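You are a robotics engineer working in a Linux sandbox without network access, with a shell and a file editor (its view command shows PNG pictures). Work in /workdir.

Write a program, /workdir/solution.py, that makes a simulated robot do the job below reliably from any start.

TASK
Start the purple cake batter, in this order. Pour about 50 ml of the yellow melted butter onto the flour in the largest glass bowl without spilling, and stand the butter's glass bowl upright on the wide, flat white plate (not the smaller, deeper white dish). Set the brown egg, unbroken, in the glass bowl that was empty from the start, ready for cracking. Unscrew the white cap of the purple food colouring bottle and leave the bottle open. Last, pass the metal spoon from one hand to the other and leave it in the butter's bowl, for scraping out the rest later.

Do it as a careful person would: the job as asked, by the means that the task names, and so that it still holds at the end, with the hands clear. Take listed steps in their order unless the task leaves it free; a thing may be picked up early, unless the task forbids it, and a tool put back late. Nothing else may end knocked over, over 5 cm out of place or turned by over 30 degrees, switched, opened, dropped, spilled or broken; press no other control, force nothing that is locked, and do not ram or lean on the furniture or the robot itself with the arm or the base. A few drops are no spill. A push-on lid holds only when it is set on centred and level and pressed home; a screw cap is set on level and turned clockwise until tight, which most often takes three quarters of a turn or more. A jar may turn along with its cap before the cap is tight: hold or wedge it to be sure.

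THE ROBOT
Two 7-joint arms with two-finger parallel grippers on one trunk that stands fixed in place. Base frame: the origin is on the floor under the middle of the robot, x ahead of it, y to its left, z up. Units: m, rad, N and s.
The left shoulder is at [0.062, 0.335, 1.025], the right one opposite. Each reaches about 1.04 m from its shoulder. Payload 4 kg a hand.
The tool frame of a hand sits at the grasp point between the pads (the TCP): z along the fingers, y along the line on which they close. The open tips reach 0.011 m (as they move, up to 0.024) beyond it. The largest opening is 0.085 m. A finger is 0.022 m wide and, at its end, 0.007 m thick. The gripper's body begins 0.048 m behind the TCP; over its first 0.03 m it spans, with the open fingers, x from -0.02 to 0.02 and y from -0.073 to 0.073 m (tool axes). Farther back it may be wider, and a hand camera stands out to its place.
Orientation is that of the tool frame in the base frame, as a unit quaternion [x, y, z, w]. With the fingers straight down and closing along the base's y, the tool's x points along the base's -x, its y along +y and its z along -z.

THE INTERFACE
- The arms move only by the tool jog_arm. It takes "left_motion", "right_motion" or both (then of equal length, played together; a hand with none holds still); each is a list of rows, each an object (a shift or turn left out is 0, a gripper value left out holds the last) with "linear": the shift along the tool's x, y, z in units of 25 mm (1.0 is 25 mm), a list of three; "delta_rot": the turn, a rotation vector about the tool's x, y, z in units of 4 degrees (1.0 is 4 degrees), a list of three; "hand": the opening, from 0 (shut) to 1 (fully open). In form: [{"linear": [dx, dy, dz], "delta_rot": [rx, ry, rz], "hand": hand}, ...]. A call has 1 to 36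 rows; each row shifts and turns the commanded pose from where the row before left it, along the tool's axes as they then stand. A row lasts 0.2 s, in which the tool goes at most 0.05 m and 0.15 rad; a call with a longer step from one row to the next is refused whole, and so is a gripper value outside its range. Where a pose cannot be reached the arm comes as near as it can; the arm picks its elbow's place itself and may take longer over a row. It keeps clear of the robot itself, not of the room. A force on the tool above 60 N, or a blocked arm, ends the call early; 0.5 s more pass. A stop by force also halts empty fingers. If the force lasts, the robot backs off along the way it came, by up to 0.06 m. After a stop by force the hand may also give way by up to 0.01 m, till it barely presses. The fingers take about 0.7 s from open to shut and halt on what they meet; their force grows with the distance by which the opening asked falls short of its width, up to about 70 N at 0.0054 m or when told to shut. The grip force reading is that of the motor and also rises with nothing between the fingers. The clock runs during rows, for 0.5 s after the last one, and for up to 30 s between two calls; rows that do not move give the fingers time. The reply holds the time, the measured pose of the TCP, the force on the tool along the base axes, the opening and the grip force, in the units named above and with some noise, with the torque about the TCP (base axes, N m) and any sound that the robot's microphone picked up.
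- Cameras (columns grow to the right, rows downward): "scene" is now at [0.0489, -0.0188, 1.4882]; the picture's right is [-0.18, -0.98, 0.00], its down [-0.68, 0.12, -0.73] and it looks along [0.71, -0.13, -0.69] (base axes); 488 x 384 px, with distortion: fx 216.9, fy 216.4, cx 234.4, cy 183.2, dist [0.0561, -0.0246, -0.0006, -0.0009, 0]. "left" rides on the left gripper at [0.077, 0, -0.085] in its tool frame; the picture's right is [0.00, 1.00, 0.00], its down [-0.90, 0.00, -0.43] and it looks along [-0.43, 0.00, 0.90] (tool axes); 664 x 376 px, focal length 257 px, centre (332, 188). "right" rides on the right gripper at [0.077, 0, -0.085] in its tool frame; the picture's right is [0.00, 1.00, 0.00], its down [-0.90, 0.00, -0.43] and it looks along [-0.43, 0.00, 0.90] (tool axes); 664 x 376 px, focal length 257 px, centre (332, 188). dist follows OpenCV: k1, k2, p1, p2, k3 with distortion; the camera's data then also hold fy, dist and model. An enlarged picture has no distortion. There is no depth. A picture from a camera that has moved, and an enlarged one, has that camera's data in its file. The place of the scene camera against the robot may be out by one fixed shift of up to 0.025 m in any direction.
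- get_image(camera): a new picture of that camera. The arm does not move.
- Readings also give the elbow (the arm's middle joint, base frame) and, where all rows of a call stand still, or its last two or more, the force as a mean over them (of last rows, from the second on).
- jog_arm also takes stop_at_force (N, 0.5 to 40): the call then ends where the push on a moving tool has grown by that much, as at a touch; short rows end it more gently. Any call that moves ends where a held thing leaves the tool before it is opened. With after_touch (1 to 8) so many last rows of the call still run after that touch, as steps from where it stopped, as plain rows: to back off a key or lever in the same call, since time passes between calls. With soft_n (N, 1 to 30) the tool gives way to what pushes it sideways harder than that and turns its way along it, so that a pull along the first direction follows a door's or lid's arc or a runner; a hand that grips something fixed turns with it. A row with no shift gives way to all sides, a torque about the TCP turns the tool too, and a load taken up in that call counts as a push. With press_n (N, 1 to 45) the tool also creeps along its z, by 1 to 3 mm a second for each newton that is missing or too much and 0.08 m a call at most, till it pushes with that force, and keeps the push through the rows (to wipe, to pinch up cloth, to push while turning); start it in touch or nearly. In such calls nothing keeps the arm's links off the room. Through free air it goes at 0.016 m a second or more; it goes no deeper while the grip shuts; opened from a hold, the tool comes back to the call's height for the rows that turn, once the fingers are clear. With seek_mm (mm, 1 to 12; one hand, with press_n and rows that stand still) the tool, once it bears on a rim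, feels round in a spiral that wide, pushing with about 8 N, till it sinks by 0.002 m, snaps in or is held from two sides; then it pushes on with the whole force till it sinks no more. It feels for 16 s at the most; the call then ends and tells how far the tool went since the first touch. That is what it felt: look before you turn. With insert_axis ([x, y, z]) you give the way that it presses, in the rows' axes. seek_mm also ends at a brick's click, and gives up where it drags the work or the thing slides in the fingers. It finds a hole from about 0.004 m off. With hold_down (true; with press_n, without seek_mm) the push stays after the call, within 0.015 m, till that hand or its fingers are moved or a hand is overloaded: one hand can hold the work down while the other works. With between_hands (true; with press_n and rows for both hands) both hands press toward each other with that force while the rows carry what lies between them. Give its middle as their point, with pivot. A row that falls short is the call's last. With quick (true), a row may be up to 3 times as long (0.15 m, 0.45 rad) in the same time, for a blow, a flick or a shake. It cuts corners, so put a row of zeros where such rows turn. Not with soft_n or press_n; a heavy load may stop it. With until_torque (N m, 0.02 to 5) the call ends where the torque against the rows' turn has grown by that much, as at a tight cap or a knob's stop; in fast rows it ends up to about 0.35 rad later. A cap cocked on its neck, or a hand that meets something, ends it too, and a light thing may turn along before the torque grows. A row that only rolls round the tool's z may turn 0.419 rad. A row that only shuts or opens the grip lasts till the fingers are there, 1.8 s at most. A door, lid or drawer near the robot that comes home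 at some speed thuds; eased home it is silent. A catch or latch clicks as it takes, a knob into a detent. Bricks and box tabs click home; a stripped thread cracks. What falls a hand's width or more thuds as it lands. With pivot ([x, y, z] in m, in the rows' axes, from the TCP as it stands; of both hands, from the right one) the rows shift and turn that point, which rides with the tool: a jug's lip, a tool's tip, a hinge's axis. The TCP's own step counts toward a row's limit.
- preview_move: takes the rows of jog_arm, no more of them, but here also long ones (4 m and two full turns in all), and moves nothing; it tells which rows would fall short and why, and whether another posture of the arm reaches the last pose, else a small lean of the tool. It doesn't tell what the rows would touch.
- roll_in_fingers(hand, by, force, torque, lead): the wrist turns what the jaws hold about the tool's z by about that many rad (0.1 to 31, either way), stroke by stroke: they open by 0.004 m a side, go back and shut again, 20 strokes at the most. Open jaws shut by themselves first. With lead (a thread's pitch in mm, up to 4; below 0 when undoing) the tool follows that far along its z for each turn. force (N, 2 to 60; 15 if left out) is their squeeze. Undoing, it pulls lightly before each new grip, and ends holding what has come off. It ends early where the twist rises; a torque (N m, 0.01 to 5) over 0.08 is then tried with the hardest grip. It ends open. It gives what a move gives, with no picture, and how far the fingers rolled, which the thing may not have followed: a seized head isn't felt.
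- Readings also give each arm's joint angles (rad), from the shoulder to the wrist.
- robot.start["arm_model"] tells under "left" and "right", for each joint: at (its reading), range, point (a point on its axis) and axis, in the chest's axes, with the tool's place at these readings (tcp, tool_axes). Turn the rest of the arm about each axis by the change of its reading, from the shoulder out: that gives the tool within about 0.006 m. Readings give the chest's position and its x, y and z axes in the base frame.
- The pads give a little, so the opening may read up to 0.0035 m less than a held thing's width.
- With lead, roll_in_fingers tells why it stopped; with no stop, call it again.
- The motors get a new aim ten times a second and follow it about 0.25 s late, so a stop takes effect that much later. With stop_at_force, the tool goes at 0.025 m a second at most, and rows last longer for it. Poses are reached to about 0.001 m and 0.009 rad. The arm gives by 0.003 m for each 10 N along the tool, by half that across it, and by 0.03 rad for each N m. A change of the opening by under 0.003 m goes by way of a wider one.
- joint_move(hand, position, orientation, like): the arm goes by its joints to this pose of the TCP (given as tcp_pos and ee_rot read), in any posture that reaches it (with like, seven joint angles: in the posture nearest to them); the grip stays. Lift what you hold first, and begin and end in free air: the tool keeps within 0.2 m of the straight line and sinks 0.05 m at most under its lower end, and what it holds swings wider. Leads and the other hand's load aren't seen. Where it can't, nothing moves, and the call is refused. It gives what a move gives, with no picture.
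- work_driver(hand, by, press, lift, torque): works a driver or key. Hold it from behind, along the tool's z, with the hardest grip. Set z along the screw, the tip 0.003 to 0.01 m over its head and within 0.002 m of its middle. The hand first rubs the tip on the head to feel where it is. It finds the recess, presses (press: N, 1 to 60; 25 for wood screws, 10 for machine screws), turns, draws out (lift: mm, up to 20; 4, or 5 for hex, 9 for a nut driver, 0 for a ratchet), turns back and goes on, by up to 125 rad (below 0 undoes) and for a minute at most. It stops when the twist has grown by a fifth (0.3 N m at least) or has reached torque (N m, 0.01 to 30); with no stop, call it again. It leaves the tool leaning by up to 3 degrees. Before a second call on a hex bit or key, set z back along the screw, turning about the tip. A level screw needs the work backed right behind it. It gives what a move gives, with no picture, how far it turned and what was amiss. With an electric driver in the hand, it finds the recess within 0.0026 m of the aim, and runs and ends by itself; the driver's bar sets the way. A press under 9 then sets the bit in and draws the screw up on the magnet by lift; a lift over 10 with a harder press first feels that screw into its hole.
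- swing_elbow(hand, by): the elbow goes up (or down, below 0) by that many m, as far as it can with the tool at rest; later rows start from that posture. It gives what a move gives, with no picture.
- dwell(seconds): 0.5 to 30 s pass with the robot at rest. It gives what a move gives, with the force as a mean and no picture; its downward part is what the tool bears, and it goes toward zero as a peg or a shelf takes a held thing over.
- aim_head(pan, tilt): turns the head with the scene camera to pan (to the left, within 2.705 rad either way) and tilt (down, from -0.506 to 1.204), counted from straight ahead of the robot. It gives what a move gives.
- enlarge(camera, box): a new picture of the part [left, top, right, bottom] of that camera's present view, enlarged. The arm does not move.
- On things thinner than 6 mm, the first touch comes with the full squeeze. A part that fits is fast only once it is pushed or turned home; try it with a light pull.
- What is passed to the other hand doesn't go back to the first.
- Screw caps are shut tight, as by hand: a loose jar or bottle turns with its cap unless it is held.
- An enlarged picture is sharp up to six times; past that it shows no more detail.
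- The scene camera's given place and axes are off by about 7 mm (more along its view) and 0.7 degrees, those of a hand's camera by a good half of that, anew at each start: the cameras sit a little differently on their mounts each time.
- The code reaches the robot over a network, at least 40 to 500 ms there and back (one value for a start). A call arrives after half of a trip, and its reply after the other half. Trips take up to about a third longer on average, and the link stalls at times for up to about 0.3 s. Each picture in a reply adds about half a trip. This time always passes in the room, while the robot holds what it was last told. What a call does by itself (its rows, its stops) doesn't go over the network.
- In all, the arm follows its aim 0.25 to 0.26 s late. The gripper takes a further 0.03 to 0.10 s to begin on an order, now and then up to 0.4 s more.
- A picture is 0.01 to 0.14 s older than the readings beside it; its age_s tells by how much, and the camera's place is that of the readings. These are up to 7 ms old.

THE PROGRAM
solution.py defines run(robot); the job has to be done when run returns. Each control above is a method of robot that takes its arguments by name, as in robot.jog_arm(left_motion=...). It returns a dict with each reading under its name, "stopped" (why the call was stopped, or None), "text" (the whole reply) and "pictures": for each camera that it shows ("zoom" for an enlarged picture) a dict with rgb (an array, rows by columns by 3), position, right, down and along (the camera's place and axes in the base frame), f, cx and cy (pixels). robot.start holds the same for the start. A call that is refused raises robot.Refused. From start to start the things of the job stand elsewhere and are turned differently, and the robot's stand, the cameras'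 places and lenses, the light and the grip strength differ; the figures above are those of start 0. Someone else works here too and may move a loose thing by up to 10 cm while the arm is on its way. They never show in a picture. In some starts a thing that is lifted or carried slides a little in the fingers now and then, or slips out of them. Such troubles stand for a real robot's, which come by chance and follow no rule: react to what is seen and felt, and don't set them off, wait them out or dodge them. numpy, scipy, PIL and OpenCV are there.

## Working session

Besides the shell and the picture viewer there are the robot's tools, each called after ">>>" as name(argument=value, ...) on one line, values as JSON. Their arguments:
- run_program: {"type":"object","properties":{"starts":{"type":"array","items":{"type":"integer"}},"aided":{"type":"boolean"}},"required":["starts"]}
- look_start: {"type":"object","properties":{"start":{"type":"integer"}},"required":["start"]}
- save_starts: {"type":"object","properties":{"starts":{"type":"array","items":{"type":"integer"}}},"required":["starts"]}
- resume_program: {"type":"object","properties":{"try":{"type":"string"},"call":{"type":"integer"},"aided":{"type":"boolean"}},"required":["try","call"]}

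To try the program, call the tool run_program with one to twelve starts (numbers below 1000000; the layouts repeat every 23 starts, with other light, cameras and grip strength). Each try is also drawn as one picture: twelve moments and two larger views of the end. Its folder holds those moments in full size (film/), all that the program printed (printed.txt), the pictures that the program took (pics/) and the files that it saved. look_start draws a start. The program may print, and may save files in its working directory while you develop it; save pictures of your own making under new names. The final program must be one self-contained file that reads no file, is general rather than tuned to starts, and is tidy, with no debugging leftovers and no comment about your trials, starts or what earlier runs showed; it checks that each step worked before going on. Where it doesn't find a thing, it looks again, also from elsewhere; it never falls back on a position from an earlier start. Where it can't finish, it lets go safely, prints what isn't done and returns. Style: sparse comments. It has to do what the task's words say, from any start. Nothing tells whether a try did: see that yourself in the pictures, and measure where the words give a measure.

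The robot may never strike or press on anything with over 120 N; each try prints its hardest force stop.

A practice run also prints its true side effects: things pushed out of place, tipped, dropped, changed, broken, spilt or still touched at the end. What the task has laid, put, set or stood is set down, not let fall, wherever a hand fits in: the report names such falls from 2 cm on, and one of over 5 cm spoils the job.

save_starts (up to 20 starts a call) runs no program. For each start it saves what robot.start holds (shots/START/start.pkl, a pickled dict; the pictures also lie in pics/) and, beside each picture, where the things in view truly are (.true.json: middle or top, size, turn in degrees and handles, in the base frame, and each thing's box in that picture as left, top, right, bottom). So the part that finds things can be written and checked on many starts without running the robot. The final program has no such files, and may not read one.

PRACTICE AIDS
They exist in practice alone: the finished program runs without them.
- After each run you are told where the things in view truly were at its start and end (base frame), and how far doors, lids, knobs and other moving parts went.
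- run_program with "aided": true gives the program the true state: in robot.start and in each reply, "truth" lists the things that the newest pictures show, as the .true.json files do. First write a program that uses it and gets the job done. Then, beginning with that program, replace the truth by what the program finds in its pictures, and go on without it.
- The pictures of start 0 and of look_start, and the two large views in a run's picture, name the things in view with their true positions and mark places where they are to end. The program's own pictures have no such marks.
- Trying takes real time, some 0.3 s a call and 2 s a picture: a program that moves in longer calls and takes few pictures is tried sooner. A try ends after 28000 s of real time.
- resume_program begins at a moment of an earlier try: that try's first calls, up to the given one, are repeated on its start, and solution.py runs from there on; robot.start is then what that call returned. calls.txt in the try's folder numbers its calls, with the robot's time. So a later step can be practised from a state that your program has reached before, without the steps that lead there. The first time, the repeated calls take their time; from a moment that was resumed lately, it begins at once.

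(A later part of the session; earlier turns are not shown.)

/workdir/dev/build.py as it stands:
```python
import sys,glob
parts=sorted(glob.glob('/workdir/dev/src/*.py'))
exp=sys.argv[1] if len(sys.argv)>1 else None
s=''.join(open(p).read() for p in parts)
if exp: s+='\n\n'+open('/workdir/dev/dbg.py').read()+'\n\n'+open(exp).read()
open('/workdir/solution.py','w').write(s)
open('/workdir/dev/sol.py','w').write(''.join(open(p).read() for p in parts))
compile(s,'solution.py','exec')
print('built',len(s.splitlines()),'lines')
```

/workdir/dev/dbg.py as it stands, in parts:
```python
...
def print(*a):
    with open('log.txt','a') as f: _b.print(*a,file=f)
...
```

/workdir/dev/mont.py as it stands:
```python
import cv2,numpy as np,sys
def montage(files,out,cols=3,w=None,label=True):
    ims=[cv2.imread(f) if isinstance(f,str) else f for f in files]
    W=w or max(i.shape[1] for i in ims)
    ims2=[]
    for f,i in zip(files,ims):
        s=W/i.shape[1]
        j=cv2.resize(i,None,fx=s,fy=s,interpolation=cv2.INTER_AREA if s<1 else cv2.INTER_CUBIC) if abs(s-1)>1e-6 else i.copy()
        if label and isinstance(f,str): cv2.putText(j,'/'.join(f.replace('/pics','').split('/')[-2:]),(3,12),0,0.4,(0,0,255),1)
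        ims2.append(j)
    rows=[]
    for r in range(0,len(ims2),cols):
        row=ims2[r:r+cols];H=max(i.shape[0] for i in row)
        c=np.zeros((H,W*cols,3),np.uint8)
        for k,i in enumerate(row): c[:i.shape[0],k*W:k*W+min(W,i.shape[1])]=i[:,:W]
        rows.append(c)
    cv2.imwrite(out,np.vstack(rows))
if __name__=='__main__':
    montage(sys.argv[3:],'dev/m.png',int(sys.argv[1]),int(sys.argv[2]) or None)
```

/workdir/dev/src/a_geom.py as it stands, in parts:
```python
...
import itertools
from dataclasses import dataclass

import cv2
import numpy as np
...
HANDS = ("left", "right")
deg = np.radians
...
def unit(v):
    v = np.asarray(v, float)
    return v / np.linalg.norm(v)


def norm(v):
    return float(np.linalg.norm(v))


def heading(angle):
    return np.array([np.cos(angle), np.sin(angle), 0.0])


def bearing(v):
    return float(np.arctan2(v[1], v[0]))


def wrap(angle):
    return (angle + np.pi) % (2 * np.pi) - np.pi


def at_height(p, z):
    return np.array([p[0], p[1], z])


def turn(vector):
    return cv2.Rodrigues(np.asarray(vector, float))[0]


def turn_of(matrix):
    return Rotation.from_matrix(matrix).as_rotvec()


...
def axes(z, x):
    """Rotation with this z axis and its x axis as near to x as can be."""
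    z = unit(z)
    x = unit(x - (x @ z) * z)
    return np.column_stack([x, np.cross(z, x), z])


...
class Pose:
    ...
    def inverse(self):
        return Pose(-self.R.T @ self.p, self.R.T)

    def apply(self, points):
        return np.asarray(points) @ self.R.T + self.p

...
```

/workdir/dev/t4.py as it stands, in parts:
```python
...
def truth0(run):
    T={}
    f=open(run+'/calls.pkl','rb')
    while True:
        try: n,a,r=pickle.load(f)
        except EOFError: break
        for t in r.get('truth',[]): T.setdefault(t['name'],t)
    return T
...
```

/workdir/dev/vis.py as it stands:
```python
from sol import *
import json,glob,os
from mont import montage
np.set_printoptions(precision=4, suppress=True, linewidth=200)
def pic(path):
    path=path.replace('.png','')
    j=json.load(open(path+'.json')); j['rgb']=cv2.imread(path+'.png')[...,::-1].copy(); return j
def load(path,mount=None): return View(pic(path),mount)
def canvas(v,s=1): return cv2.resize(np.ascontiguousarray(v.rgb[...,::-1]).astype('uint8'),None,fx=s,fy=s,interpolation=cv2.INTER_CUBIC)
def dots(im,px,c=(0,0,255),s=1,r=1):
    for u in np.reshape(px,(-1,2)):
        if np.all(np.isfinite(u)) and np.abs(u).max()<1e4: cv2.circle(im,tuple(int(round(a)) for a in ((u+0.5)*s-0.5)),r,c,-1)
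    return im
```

View /workdir/dev/m.png

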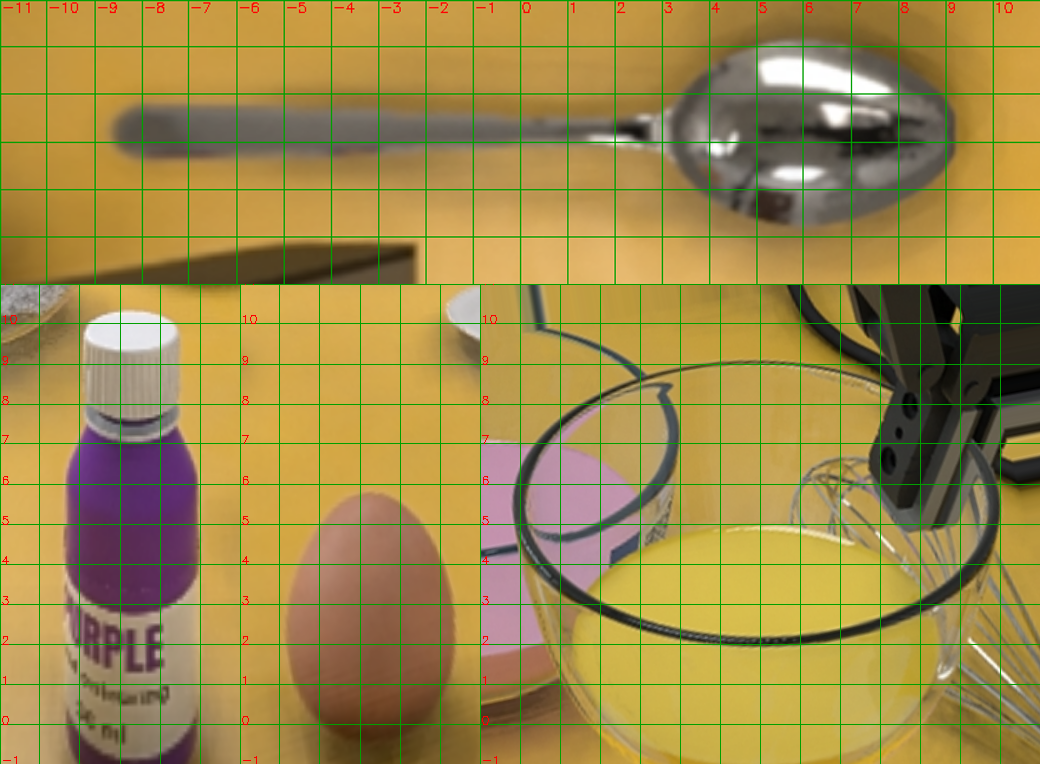

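```bash
cd /workdir/dev; python3 - <<'E'
s=open('src/a_geom.py').read()
s=s.replace("from dataclasses import dataclass\n","from dataclasses import dataclass\nfrom functools import cached_property\n")
open('src/a_geom.py','w').write(s)
E
cat > src/c_view.py <<'E'


# ---------------------------------------------------------------- pictures

class View:
    """A picture with its camera; mount is the camera's measured offset from its given place."""

    def __init__(self, picture, mount=None, name=None, spheres=()):
        self.name = name
        self.rgb = np.asarray(picture["rgb"], np.float32)
        self.given = Pose(np.array(picture["position"]), axes(picture["along"], np.array(picture["right"])))
        self.mount = mount or Pose(np.zeros(3), np.eye(3))
        self.focal = np.array([picture["f"], picture.get("fy", picture["f"])])
        self.centre = np.array([picture["cx"], picture["cy"]]) - 0.5
        self.dist = np.array(picture.get("dist", np.zeros(5)))
        self.size = np.array(self.rgb.shape[1::-1])
        self.spheres = spheres

    @property
    def camera(self):
        return self.given @ self.mount

    def project(self, points):
        local = self.camera.inverse().apply(points)
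        depth = np.maximum(local[..., 2], 1e-3)
        x, y = np.clip(local[..., 0] / depth, -3, 3), np.clip(local[..., 1] / depth, -3, 3)
        k1, k2, p1, p2, k3 = self.dist
        rr = np.minimum(x * x + y * y, 3.0)
        gain = 1 + rr * (k1 + rr * (k2 + rr * k3))
        bent = [x * gain + 2 * p1 * x * y + p2 * (rr + 2 * x * x), y * gain + p1 * (rr + 2 * y * y) + 2 * p2 * x * y]
        return np.stack(bent, -1) * self.focal + self.centre

    def rays(self, pixels):
        flat = (np.reshape(pixels, (-1, 2)) - self.centre) / self.focal
        if self.dist.any():
            flat = cv2.undistortPoints(flat[:, None], np.eye(3), self.dist).reshape(-1, 2)
        rays = np.column_stack([flat, np.ones(len(flat))]) @ self.camera.R.T
        return rays / np.linalg.norm(rays, axis=1, keepdims=True)

    def on_plane(self, pixels, point, normal=Z):
        rays, eye = self.rays(pixels), self.camera.p
        return eye + rays * (((point - eye) @ normal) / (rays @ normal))[:, None]

    def pixel_size(self, point):
        return max(float((point - self.camera.p) @ self.camera.R[:, 2]), 0.02) / self.focal[0]

    @staticmethod
    def read(image, pixels):
        grid = np.asarray(pixels, np.float32)
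        grid = grid.reshape(-1, *grid.shape[-2:])
        values = cv2.remap(image, grid[..., 0], grid[..., 1], cv2.INTER_LINEAR, borderMode=cv2.BORDER_REPLICATE)
        return values.reshape(pixels.shape[:-1] + image.shape[2:])

    @cached_property
    def unhidden(self):
        """1 where the robot itself is not in the way."""
        mask = np.ones(self.rgb.shape[:2], np.float32)
        for *centre, radius in self.spheres:
            ray = np.array(centre) - self.camera.p
            if ray @ self.camera.R[:, 2] > 1.3 * radius and norm(ray) > 0.045:
                outline = self.project(circle(np.array(centre), radius, ray, 16))
                cv2.fillConvexPoly(mask, outline.round().astype(np.int32), 0)
        mask[[0, -1]] = mask[:, [0, -1]] = 0
        return mask

    def shows(self, pixels):
        return self.read(self.unhidden, pixels) > 0.99

    @cached_property
    def smooth(self):
        return np.moveaxis(cv2.GaussianBlur(self.rgb, (0, 0), 0.7), 2, 0)

    @cached_property
    def table_colour(self):
        r, g, b = self.smooth
        table = (r > g) & (g - b > 0.22 * r) & (r - g < 1.2 * (g - b)) & (r > 50)
        return np.median(self.smooth[:, table], 1) if table.sum() > 200 else np.array([220.0, 170, 70])

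    @cached_property
    def plain(self):
        """0 on the yellow table, 1 on white, metal and purple."""
        (r, g, b), (tr, tg, tb) = self.smooth, self.table_colour
        return 1 - np.clip((g - b) / (self.smooth.max(0) + 8) / ((tg - tb) / (tr + 8)), 0, 1.2)

    @cached_property
    def red(self):
        """0 on the table and on grey, above it on the egg, below it on butter."""
        (r, g, b), (tr, tg, tb) = self.smooth, self.table_colour
        return ((r - g) - (tr - tg) / (tg - tb) * (g - b)) / (self.smooth.max(0) + 20)

    @cached_property
    def purple(self):
        r, g, b = self.smooth
        return (b > 1.3 * g + 10) & (r > 1.15 * g + 4) & (r < 1.35 * b)


def circle(centre, radius, normal=Z, count=120):
    frame = axes(normal, X if abs(unit(normal)[0]) < 0.9 else Y)
    angles = np.arange(count) * 2 * np.pi / count
    return centre + radius * (np.outer(np.cos(angles), frame[:, 0]) + np.outer(np.sin(angles), frame[:, 1]))


def lathe(profile, count=40):
    """Points of a solid of revolution from (height, radius) pairs."""
    return np.vstack([circle(height * Z, radius, count=count) for height, radius in profile])


def hull(pixels):
    return pixels[cv2.convexHull(pixels.astype(np.float32), returnPoints=False)[:, 0]]


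def area(polygon):
    following = np.roll(polygon, -1, 0)
    return 0.5 * np.sum(polygon[:, 0] * following[:, 1] - polygon[:, 1] * following[:, 0])


def spaced(polygon, count):
    closed = np.vstack([polygon, polygon[:1]])
    marks = np.concatenate([[0], np.cumsum(np.linalg.norm(np.diff(closed, axis=0), axis=1))])
    at = np.arange(count) / count * marks[-1]
    return np.column_stack([np.interp(at, marks, closed[:, 0]), np.interp(at, marks, closed[:, 1])])


def outward(outline):
    along = np.roll(outline, -1, 0) - np.roll(outline, 1, 0)
    normals = np.column_stack([along[:, 1], -along[:, 0]]) * np.sign(area(outline))
    return normals / (np.linalg.norm(normals, axis=1, keepdims=True) + 1e-9)


def distance_outside(pixels, polygon):
    """Signed distance of pixels from a polygon."""
    sides = np.roll(polygon, -1, 0) - polygon
    offsets = pixels[:, None] - polygon
    share = np.clip(np.sum(offsets * sides, 2) / (np.sum(sides * sides, 1) + 1e-12), 0, 1)
    distances = np.linalg.norm(offsets - share[..., None] * sides, axis=2)
    rows, nearest = np.arange(len(pixels)), distances.argmin(1)
    side = offsets[rows, nearest, 0] * sides[nearest, 1] - offsets[rows, nearest, 1] * sides[nearest, 0]
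    return distances[rows, nearest] * np.sign(side * area(polygon))


def peaks(response, offsets):
    """Place and height of each row's highest value, between samples."""
    rows = np.arange(len(response))
    k = np.clip(np.argmax(response, 1), 1, response.shape[1] - 2)
    a, b, c = response[rows, k - 1], response[rows, k], response[rows, k + 1]
    shift = np.clip(0.5 * (a - c) / np.minimum(a - 2 * b + c, -1e-9), -1, 1)
    return offsets[k] + shift * (offsets[1] - offsets[0]), np.where((b >= a) & (b >= c), b, 0)


def profiles(view, image, outline, reach, width):
    """The image across an outline, in steps of a third of the width (pixels)."""
    normals = outward(outline)
    offsets = np.arange(-reach - 4 * width, reach + 4 * width, width / 3)
    across = view.read(image, outline[:, None] + offsets[:, None] * normals[:, None])
    return ndimage.gaussian_filter1d(across, 2.2, axis=1), offsets, normals


def rim_points(view, centre, radius, normal, reach):
    """Pixels on the dark line of a glass rim, within reach (m) of the given circle."""
    scale = view.pixel_size(centre)
    outline = view.project(circle(centre, radius, normal))
    across, offsets, normals = profiles(view, view.rgb[..., 0], outline, reach / scale, max(0.0013 / scale, 0.9))
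    before, after = np.roll(across, 8, 1), np.roll(across, -8, 1)
    sides = np.minimum(before, after)
    depth = np.where(sides > across, (0.5 * (before + after) - across) / (sides + 25), 0)
    found, strength = peaks(depth[:, 10:-10], offsets[10:-10])
    pixels = outline + found[:, None] * normals
    return pixels[(strength > 0.05) & view.shows(pixels)]


def circle_misses(view, pixels, centre, radius, normal=Z):
    """How far, in m, the rays through these pixels pass by a circle."""
    normal = unit(normal)
    spokes = view.on_plane(pixels, centre, normal) - centre
    lengths = np.linalg.norm(spokes, axis=1)
    across = np.cross(view.rays(pixels), np.cross(normal, spokes))
    across /= np.linalg.norm(across, axis=1, keepdims=True)
    return (lengths - radius) * np.abs(np.sum(across * spokes, 1)) / lengths


def fit_rim(view, rim, x, reaches):
    """Fits rim(x) -> (centre, radius, normal) to a dark rim; returns x and the pixels that agree."""
    x = np.array(x, float)
    tolerance = max(0.0009, 0.7 * view.pixel_size(rim(x)[0]))
    for reach in reaches:
        pixels = rim_points(view, *rim(x), reach)
        if len(pixels) < 20:
            return x, pixels[:0]
        fit = least_squares(lambda v: circle_misses(view, pixels, *rim(v)), x, loss="cauchy",
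                            f_scale=max(reach / 8, tolerance / 2), max_nfev=30)
        x = fit.x
    return x, pixels[np.abs(fit.fun) < tolerance]


def fit_outline(views, feature, floor, outlines, x, place, reaches, stiffness=0.0):
    """Fits outlines(view, x) -> polygons to where the feature falls off; returns x and the share that agrees."""
    start = x = np.array(x, float)
    scales = [view.pixel_size(place) for view in views]

    def misses(v, edges):
        found = [np.min([distance_outside(pixels, polygon) for polygon in outlines(view, v)], 0) * scale
                 for view, scale, pixels in zip(views, scales, edges) if len(pixels)]
        return np.concatenate(found + [stiffness * (v - start)])

    for reach in reaches:
        edges, sought = [], 0
        for view, scale in zip(views, scales):
            polygons, found = outlines(view, x), []
            for polygon in polygons:
                outline = spaced(polygon, 100 // len(polygons))
                free = np.min([distance_outside(outline, other) for other in polygons], 0) > -1.5
                free &= view.shows(outline)
                across, offsets, normals = profiles(view, feature(view), outline, reach / scale, max(0.0006 / scale, 1))
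                fall = np.roll(across, 4, 1) - np.roll(across, -4, 1)
                shift, strength = peaks(fall[:, 10:-10], offsets[10:-10])
                found.append((outline + shift[:, None] * normals)[free & (strength > floor)])
                sought += free.sum()
            edges.append(np.vstack(found))
        if sum(map(len, edges)) < 15:
            return x, 0.0
        tolerance = max(0.001, 0.8 * max(scales))
        fit = least_squares(misses, x, args=(edges,), loss="cauchy", f_scale=max(reach / 5, tolerance / 2),
                            diff_step=None, x_scale="jac", max_nfev=15)
        x = fit.x
    return x, np.sum(np.abs(fit.fun[:-len(x)]) < tolerance) / max(sought, 50)


class Plan:
    """A view laid flat on a level plane."""
    CELL = 0.002

    def __init__(self, view, height, near, span):
        xs, ys = (np.arange(c - s, c + s, self.CELL) for c, s in zip(near, np.broadcast_to(span, 2)))
        self.points = np.stack([*np.meshgrid(xs, ys, indexing="ij"), np.full((len(xs), len(ys)), height)], -1)
        self.view, self.pixels = view, view.project(self.points)
        self.seen = view.shows(self.pixels).astype(np.float32)

    def read(self, image):
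        return self.view.read(image, self.pixels)

    def mean(self, flat, inner, outer, least=0.55):
        """The mean over a ring about each point; nan where too little of the ring is seen."""
        size = int(outer / self.CELL) + 1
        radii = np.hypot(*np.mgrid[-size:size + 1, -size:size + 1]) * self.CELL
        ring = ((radii >= inner) & (radii <= outer)).astype(np.float32)
        total, weight = (cv2.filter2D(a, -1, ring / ring.sum(), borderType=cv2.BORDER_CONSTANT)
                         for a in (flat * self.seen, self.seen))
        return np.where(weight > least, total / np.maximum(weight, least), np.nan)

    def best(self, score, count, floor):
        score = np.nan_to_num(score, nan=-9)
        rows, columns = np.nonzero((score == ndimage.maximum_filter(score, 15)) & (score > floor))
        order = np.argsort(-score[rows, columns])[:count]
        return self.points[rows[order], columns[order]]
E
cat > src/d_things.py <<'E'


# ---------------------------------------------------------------- finding the things

WORKTOP = (np.array([0.62, 0.0]), np.array([0.45, 0.8]))
RIMS = {"butter": (0.0595, 0.056), "empty": (0.0683, 0.060), "mixing": (0.0986, 0.089)}
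PLATE_RADIUS, PLATE_HEIGHT = 0.099, 0.019
EGG_WIDTH, EGG_LENGTH = 0.043, 0.057
EGG = lathe([(t * EGG_LENGTH / 2 + 0.002, EGG_WIDTH / 2 * np.sqrt(1 - t * t) * (0.995 - 0.11 * t))
             for t in np.sin(np.linspace(-1.5, 1.5, 17))], 28)
BOTTLE = lathe([(0.001, 0.015), (0.004, 0.0165), (0.066, 0.0165), (0.073, 0.0145), (0.079, 0.011)])
CAP_FOOT, CAP_HEIGHT, CAP_RADIUS = 0.083, 0.016, 0.012
CAP = lathe([(0, CAP_RADIUS), (CAP_HEIGHT - 0.001, CAP_RADIUS), (CAP_HEIGHT, CAP_RADIUS - 0.001)])
# Along the spoon, half its width there, and the height of its edge as it lies.
SPOON_SIDE = np.array([[-94.5, 2, 2], [-90, 5.3, 2.5], [-60, 5.5, 6], [-20, 4, 10], [15, 3, 15], [27, 3.5, 15],
                       [33, 7, 12], [40, 14, 11.5], [50, 18, 11], [60, 19.5, 11], [70, 18, 11], [80, 14.5, 11],
                       [90, 8, 11], [94.5, 3, 11]]) / 1000
SPOON = np.vstack([SPOON_SIDE, SPOON_SIDE[::-1] * [1, -1, 1]])
SPOON_SCOOP = 0.062


def region(near, span):
    return WORKTOP if near is None else (near[:2], span)


def content(view, name, rim):
    """Whether a bowl's inside looks as it should."""
    pixels = view.project(np.vstack([circle(rim - (RIMS[name][1] - 0.016) * Z, r, count=30) for r in (0.01, 0.02, 0.03)]))
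    pixels = pixels[view.shows(pixels)]
    if len(pixels) < 20:
        return False
    red, plain = view.read(view.red, pixels), view.read(view.plain, pixels)
    if name == "butter":
        return np.percentile(red, 25) < -0.04 or np.median(plain) < 0.5
    return name == "mixing" or np.percentile(plain, 25) < 0.6


def find_bowl(view, name, floor, near=None, slack=0.012):
    """The centre of a glass bowl's rim and the pixels on it; floor is the height that it stands on."""
    radius, height = RIMS[name]
    dark = view.smooth[0]
    width = 2 * int(0.003 / view.pixel_size(at_height(region(near, 0)[0], floor)) + 1.5) + 1
    bright = cv2.morphologyEx(dark, cv2.MORPH_CLOSE, np.ones((width, width), np.uint8))
    lines = np.minimum((bright - dark) / (bright + 25), 0.2)
    found = []
    for level in floor + height + np.linspace(-slack, slack, 3):
        plan = Plan(view, level, *region(near, radius + 0.16))
        flat = plan.read(lines)
        score = plan.mean(flat, radius - 0.0025, radius + 0.0025, 0.4) - plan.mean(flat, radius + 0.007, radius + 0.011, 0.3)
        for guess in plan.best(score, 3, 0.01):
            centre, pixels = fit_rim(view, lambda x: (x, radius, Z), guess, (0.008, 0.004, 0.003))
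            if len(pixels) > 50 and abs(centre[2] - floor - height) < slack + 0.004 and content(view, name, centre):
                found.append((centre, pixels))
    return max(found, key=lambda f: len(f[1]), default=None)


def find_plate(view, table, near=None):
    plan = Plan(view, table + PLATE_HEIGHT, *region(near, 0.28))
    flat = plan.read(view.plain)
    white = flat * (plan.read(view.smooth[1]) > 0.55 * view.table_colour[1])
    score = plan.mean(white, 0.075, 0.094, 0.4) - plan.mean(flat, 0.105, 0.115, 0.35)
    found = []
    for guess in plan.best(score, 3, 0.3):
        x, support = fit_outline([view], lambda v: v.plain, 0.15,
                                 lambda v, x: [v.project(circle(at_height(x, guess[2]), PLATE_RADIUS, count=48))],
                                 guess[:2], guess, (0.01, 0.005))
        rim = view.project(circle(at_height(x, guess[2]), PLATE_RADIUS))
        close = fall_near(view, view.plain, rim, 0.004 / view.pixel_size(guess))
        if close > 0.6:
            found.append((close + support, at_height(x, table)))
    return max(found, key=lambda f: f[0], default=(0, None))[1]


def fall_near(view, image, outline, width):
    """The share of a seen outline where the image is clearly higher inside than outside."""
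    step = outward(outline) * width
    seen = view.shows(outline + step) & view.shows(outline - step)
    fall = view.read(image, outline - step) - view.read(image, outline + step)
    return np.sum(fall[seen] > 0.25) / max(seen.sum(), 0.4 * len(outline))


def blobs(mask, least):
    count, labels, stats, centres = cv2.connectedComponentsWithStats(mask.astype(np.uint8))
    return [(centres[k], stats[k, cv2.CC_STAT_AREA]) for k in range(1, count) if stats[k, cv2.CC_STAT_AREA] >= least]


def within(point, near, span=0.2):
    centre, span = region(near, span)
    return bool(np.all(np.abs(point[:2] - centre) < span))


def egg_pose(x, table):
    """An egg that stands (x, y) or lies (x, y, heading)."""
    if len(x) == 2:
        return Pose(at_height(x, table + EGG_LENGTH / 2 - 0.002), np.eye(3))
    return Pose(at_height(x, table + EGG_WIDTH / 2), axes(heading(x[2]), Z))


def egg_blobs(view):
    brown = (view.red > 0.13) & (view.smooth[2] < 1.1 * view.smooth[1]) & (view.smooth[0] > 45)
    return blobs(ndimage.binary_opening(brown, iterations=2), 40)


def find_egg(view, table, near=None):
    found = []
    for pixel, size in egg_blobs(view):
        guess = view.on_plane(pixel, (table + 0.025) * Z)[0]
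        expected = abs(area(hull(view.project(EGG + guess))))
        if not (within(guess, near) and 0.4 < size / expected < 1.7):
            continue
        for start in [guess[:2]] + [[*guess[:2], a] for a in np.arange(4) * np.pi / 2]:
            x, support = fit_outline([view], lambda v: np.minimum(v.red, 0.3), 0.04,
                                     lambda v, x: [hull(v.project(egg_pose(x, table).apply(EGG)))],
                                     start, guess, (0.008, 0.004, 0.003))
            found.append((support + 0.08 * (len(x) == 2), egg_pose(x, table)))
            if support > 0.85:
                break
    support, pose = max(found, key=lambda f: f[0], default=(0, None))
    return pose if support > 0.55 else None


def find_bottle(view, table, near=None, capped=True):
    """The middle of the purple bottle's foot."""
    parts = [BOTTLE, CAP + CAP_FOOT * Z] if capped else [BOTTLE]
    purple = ndimage.binary_opening(view.purple)
    found = []
    for pixel, size in blobs(purple, 25):
        guess = view.on_plane(pixel, (table + 0.058) * Z)[0]
        if not (within(guess, near) and 1.2e-4 < size * view.pixel_size(guess) ** 2 < 5e-3):
            continue
        shifts = np.mgrid[-0.03:0.031:0.004, -0.03:0.031:0.004].reshape(2, -1).T
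        feet = at_height(guess, table) + np.column_stack([shifts, np.zeros(len(shifts))])
        pixels = view.project(feet[:, None] + np.vstack(parts)[::3] * [0.8, 0.8, 1])
        foot = feet[np.argmax(np.mean(view.read(view.plain, pixels) * view.shows(pixels), 1)
                              + 0.3 * np.mean(view.read(purple.astype(np.float32), pixels), 1))]
        x, support = fit_outline([view], lambda v: v.plain, 0.15,
                                 lambda v, x: [hull(v.project(part + at_height(x, table))) for part in parts],
                                 foot[:2], guess, (0.005, 0.003, 0.002))
        found.append((support, at_height(x, table)))
    support, foot = max(found, key=lambda f: f[0], default=(0, None))
    return foot if support > 0.35 else None


def lying(x, floor):
    return Pose(at_height(x, floor), turn(x[2] * Z))


def find_spoon(view, table, near=None):
    """The pose of the lying spoon: its middle on the table, x toward its scoop."""
    plan = Plan(view, table + 0.011, *region(near, 0.26))
    flat = plan.read(view.plain)
    scoops = plan.best(plan.mean(flat, 0, 0.014) - plan.mean(flat, 0.036, 0.044, 0.4), 10, 0.15)
    angles = np.arange(180) * 2 * np.pi / 180
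    along = np.linspace(-0.085, 0.015, 20)
    line = np.column_stack([along - SPOON_SCOOP, 0 * along, np.interp(along, SPOON_SIDE[:, 0], SPOON_SIDE[:, 2]) - 0.011])
    turns = np.array([turn(a * Z) for a in angles])
    guesses = []
    for scoop in scoops:
        pixels = [view.project(scoop + np.einsum("aij,nj->ani", turns, line + side * Y)) for side in (0, -0.011, 0.011)]
        middle, left, right = (view.read(view.plain, p) for p in pixels)
        score = np.mean(np.clip(middle - np.maximum(left, right), 0, 0.5) * view.shows(pixels[0]), 1)
        guesses.append((score.max(), [*(scoop - SPOON_SCOOP * heading(angles[score.argmax()]))[:2], angles[score.argmax()]]))
    found = []
    for score, guess in sorted(guesses, key=lambda g: -g[0])[:3]:
        if score > 0.06:
            x, support = fit_outline([view], lambda v: v.plain, 0.1, lambda v, x: [v.project(lying(x, table).apply(SPOON))],
                                     guess, at_height(guess, table), (0.005, 0.004, 0.003))
            found.append((support, lying(x, table)))
    support, pose = max(found, key=lambda f: f[0], default=(0, None))
    return pose if support > 0.5 else None


def calibrate(sightings, table):
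    """Each camera's offset and the table's height, from (view, bowl, centre, pixels) of rims seen from several sides."""
    cameras = sorted({view.name for view, *_ in sightings})
    bowls = sorted({bowl for _, bowl, *_ in sightings})
    places = [np.mean([c[:2] for _, b, c, _ in sightings if b == bowl], 0) for bowl in bowls]
    spread = np.concatenate([[0.02] * 3 + [0.012] * 3 if c == "scene" else [0.004] * 3 + [0.007] * 3 for c in cameras])

    def unpack(x):
        mounts = {c: Pose(m[:3], turn(m[3:])) for c, m in zip(cameras, x[1:1 + len(spread)].reshape(-1, 6))}
        return x[0], mounts, dict(zip(bowls, x[1 + len(spread):].reshape(-1, 2)))

    def misses(x):
        height, mounts, centres = unpack(x)
        found = []
        for view, bowl, _, pixels in sightings:
            view.mount = mounts[view.name]
            radius, rise = RIMS[bowl[0]]
            found.append(circle_misses(view, pixels[::2], at_height(centres[bowl], height + rise), radius) / 0.0006)
        return np.concatenate(found + [x[1:1 + len(spread)] / spread, [(height - table) / 0.001]])

    fit = least_squares(misses, np.concatenate([[table], 0 * spread, *places]), loss="soft_l1", x_scale="jac", max_nfev=60)
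    misses(fit.x)
    return unpack(fit.x)
E
python3 build.py; cat > t5.py <<'E'
from vis import *
from t4 import truth0
import time,sys
N={'butter':'glass butter bowl','empty':'spare glass bowl','mixing':'large glass mixing bowl'}
def hand_spheres_px(v):  # crude finger mask for old pictures
    if v.name in HANDS and v.focal[0]<260:
        m=np.ones(v.rgb.shape[:2],np.float32)
        for P in ([(0,376),(100,300),(175,280),(200,228),(240,228),(240,376)],[(664,376),(564,300),(489,280),(464,228),(420,228),(420,376)]): cv2.fillPoly(m,[np.array(P)],0)
        m[[0,-1]]=m[:,[0,-1]]=0; v.unhidden=m
for s in map(int,sys.argv[1:]):
    run=f'../runs/008_start{s}';T=truth0(run);views=[]
    for f in sorted(glob.glob(run+'/pics/*.png'))[3:]:
        cam=f.split('_')[-1][:-4]; v=load(f)
        if cam=='scene': continue
        v.name=cam if cam!='zoom' else ('scene' if v.size[0]<600 else 'right'); v.f=f; hand_spheres_px(v); views.append(v)
    sights=[];t=time.time()
    for v in views:
        for n in N:
            r=find_bowl(v,n,0.85,slack=0.035 if v.name=='scene' else 0.014)
            if r:
                e=r[0]-at_height(T[N[n]]['centre'],0.85+RIMS[n][1])
                if norm(e)>0.06: print('  FALSE',v.f[-14:],n,r[0],len(r[1]))
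                else: sights.append((v,(n,0),*r))
    t1=time.time();h,m,c=calibrate(sights,0.85)
    print(s,len(sights),'table',round(h,4),{k[0]:np.round(1000*(p-T[N[k[0]]]['centre'][:2]),1) for k,p in c.items()},round(t1-t,1),round(time.time()-t1,1))
    for k,p in m.items(): print('   ',k,p.p,turn_of(p.R))
    for v in views:
        v.mount=m[v.name];o=[];t=time.time()
        e=lambda p,n:np.round(1000*(p[:2]-T[n]['centre'][:2])).astype(int)
        p=find_plate(v,h); o+=[f"plate{e(p,'side plate')}"] if p is not None else []
        p=find_egg(v,h); o+=[f"egg{e(p.p,'egg')}{'' if p.R[2,2]>0.9 else 'LYING'}"] if p else []
        p=find_bottle(v,h); o+=[f"bottle{e(p,'food colouring bottle')}"] if p is not None else []
        p=find_spoon(v,h); o+=[f"spoon{e(p.p,'spoon')} {np.degrees(wrap(bearing(p.R[:,0])-deg(T['spoon']['yaw']))):.0f}"] if p else []
        print('   ',v.f[-14:-4],*o,f'{time.time()-t:.1f}s')
E
python3 t5.py 1 2 5 8 10
```

```text
built 713 lines
1 13 table 0.8508 {'butter': array([-0.2,  0. ]), 'empty': array([ 0.4, -0.5]), 'mixing': array([ 0.5, -0. ])} 22.6 0.7
    left [ 0.0012  0.0029 -0.0015] [ 0.0017 -0.0016  0.0068]
    right [-0.0014 -0.0011  0.0107] [-0.0067  0.0014  0.0058]
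    scene [ 0.0032 -0.0041 -0.002 ] [ 0.0026  0.0013 -0.0063]
    s/005_left egg[0 1] spoon[2 1] -1 0.9s
    s/007_left egg[ 1 -2] bottle[1 0] 1.0s
    s/010_left egg[ 1 -1] 0.9s
    s/013_left egg[2 0] 0.9s
    /015_right plate[ 1 -2] spoon[ 2 -1] 1 0.5s
    /018_right plate[2 2] bottle[ 1 -1] spoon[3 0] 1 0.5s
    s/019_zoom 0.4s
    /021_right plate[0 2] spoon[2 0] 1 0.5s
    /024_right plate[1 0] spoon[ 3 -1] 2 0.5s
    s/029_zoom egg[5 2]LYING bottle[1 0] 0.8s
    s/030_zoom bottle[1 0] spoon[4 1] -0 0.7s
    s/031_zoom plate[0 1] spoon[4 0] -0 0.7s
  FALSE s/030_zoom.png mixing [ 0.4706 -0.2626  0.9104] 84
2 15 table 0.8484 {'butter': array([-0.4, -1. ]), 'empty': array([ 1.1, -1. ]), 'mixing': array([ 0.6, -1.3])} 20.6 0.6
    left [-0.0019 -0.0005  0.0042] [-0.0102  0.0001 -0.0002]
    right [ 0.0016  0.0005 -0.0007] [ 0.0029 -0.0053 -0.0016]
    scene [0.0061 0.0073 0.031 ] [0.0022 0.0041 0.0027]
    s/005_left plate[-1  0] egg[ 0 -1] spoon[-1 -3] 0 0.4s
    s/007_left plate[1 0] bottle[ 1 -2] spoon[-2 -2] -0 0.4s
    s/010_left egg[ 0 -2] spoon[-2 -4] -0 0.4s
    s/013_left spoon[-2 -3] -0 0.5s
    /015_right plate[ 0 -2] egg[ 1 -3] bottle[-1 -3] spoon[ 0 -5] -2 0.6s
    /018_right plate[0 2] bottle[1 0] spoon[-7 -6] -5 0.4s
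    s/019_zoom 0.3s
    /021_right plate[ 1 -1] egg[0 2] bottle[1 0] 0.7s
    /024_right plate[1 1] 0.5s
    s/028_zoom egg[0 0] spoon[ 1 -1] -0 0.4s
    s/029_zoom plate[0 1] egg[0 0] bottle[0 0] spoon[ 1 -1] -0 0.6s
    s/030_zoom plate[0 0] bottle[0 0] 0.6s
5 16 table 0.8499 {'butter': array([-0.3, -0.2]), 'empty': array([-0.8, -0.8]), 'mixing': array([ 0.1, -0.5])} 18.4 0.5
    left [-0.0001 -0.0008  0.0019] [0.0018 0.0066 0.0001]
    right [-0.0038  0.0002  0.0012] [-0.0094  0.0021 -0.0037]
    scene [-0.0044  0.0043  0.0092] [-0.0029  0.0143 -0.0061]
    s/005_left egg[ 0 -2] spoon[-3 -4] 2 0.4s
    s/007_left bottle[0 1] spoon[-2 -3] 0 0.4s
    s/010_left egg[ 0 -2] spoon[-3 -4] 1 0.8s
    s/013_left egg[ 0 -2] 0.3s
    /015_right plate[ 2 -1] spoon[ 0 -2] -1 0.3s
    /018_right plate[2 1] spoon[ 0 -2] -1 0.5s
    s/019_zoom 0.3s
    /021_right plate[1 2] bottle[1 0] spoon[ 0 -2] -1 0.4s
    /024_right plate[ 2 -1] bottle[0 0] 0.4s
    s/028_zoom egg[-1 -1] 0.4s
    s/029_zoom bottle[ 1 -1] spoon[-1 -2] 1 0.8s
    s/030_zoom plate[ 0 -1] bottle[ 1 -1] spoon[ 0 -3] 0 0.8s
  FALSE s/031_zoom.png mixing [ 0.4026 -0.3604  0.9021] 95
8 17 table 0.8497 {'butter': array([0.1, 0. ]), 'empty': array([1.1, 0.9]), 'mixing': array([1.2, 0.1])} 18.9 1.1
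    left [-0.001   0.0002 -0.0094] [-0.0046  0.0029 -0.0035]
    right [-0.0031  0.0025 -0.002 ] [-0.0012  0.0155  0.005 ]
    scene [-0.0137 -0.0003  0.0149] [-0.015   0.004  -0.0079]
    s/005_left egg[1 1] bottle[0 0] spoon[0 2] 0 0.5s
    s/007_left 0.4s
    s/010_left egg[2 0] spoon[1 1] 1 0.8s
    s/013_left spoon[1 3] 2 0.7s
    /015_right plate[0 1] bottle[ 1 -1] spoon[1 2] 1 0.6s
    /018_right plate[562  56] 0.7s
    s/019_zoom 0.4s
    /021_right plate[ 0 -2] bottle[0 2] 0.5s
    /024_right plate[0 2] 0.8s
    s/029_zoom egg[1 2] spoon[2 4] -1 0.5s
    s/030_zoom bottle[1 1] spoon[2 4] -1 0.7s
    s/031_zoom plate[1 1] bottle[1 1] 0.7s
10 15 table 0.8496 {'butter': array([-0.4, -1.4]), 'empty': array([-1.1, -0.3]), 'mixing': array([ 0.3, -1.3])} 23.3 0.8
    left [ 0.0012  0.0023 -0.0027] [-0.0007 -0.0028 -0.0027]
    right [-0.0035 -0.0015  0.003 ] [0.008  0.004  0.0033]
    scene [-0.013   0.0077 -0.0024] [-0.0024  0.0152  0.0109]
    s/005_left egg[-1 -1] spoon[-2  1] 1 0.4s
    s/007_left egg[ 0 -1] bottle[0 1] 0.6s
    s/010_left egg[0 0] spoon[-3  1] 3 0.4s
    s/013_left egg[ 0 -1] 0.5s
    /015_right plate[ 1 -4] spoon[-3 -2] -1 0.5s
    /018_right 0.7s
    s/019_zoom 0.4s
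    /021_right plate[0 1] bottle[ 1 -1] spoon[-2  0] -2 0.6s
    /024_right plate[1 0] bottle[ 0 -1] 0.6s
    s/029_zoom egg[-1 -1] spoon[-2  0] 0 0.5s
    s/030_zoom egg[-1  0] bottle[ 0 -1] spoon[-2  0] -0 1.0s
    s/031_zoom plate[ 0 -1] bottle[ 0 -1] 0.8s
```

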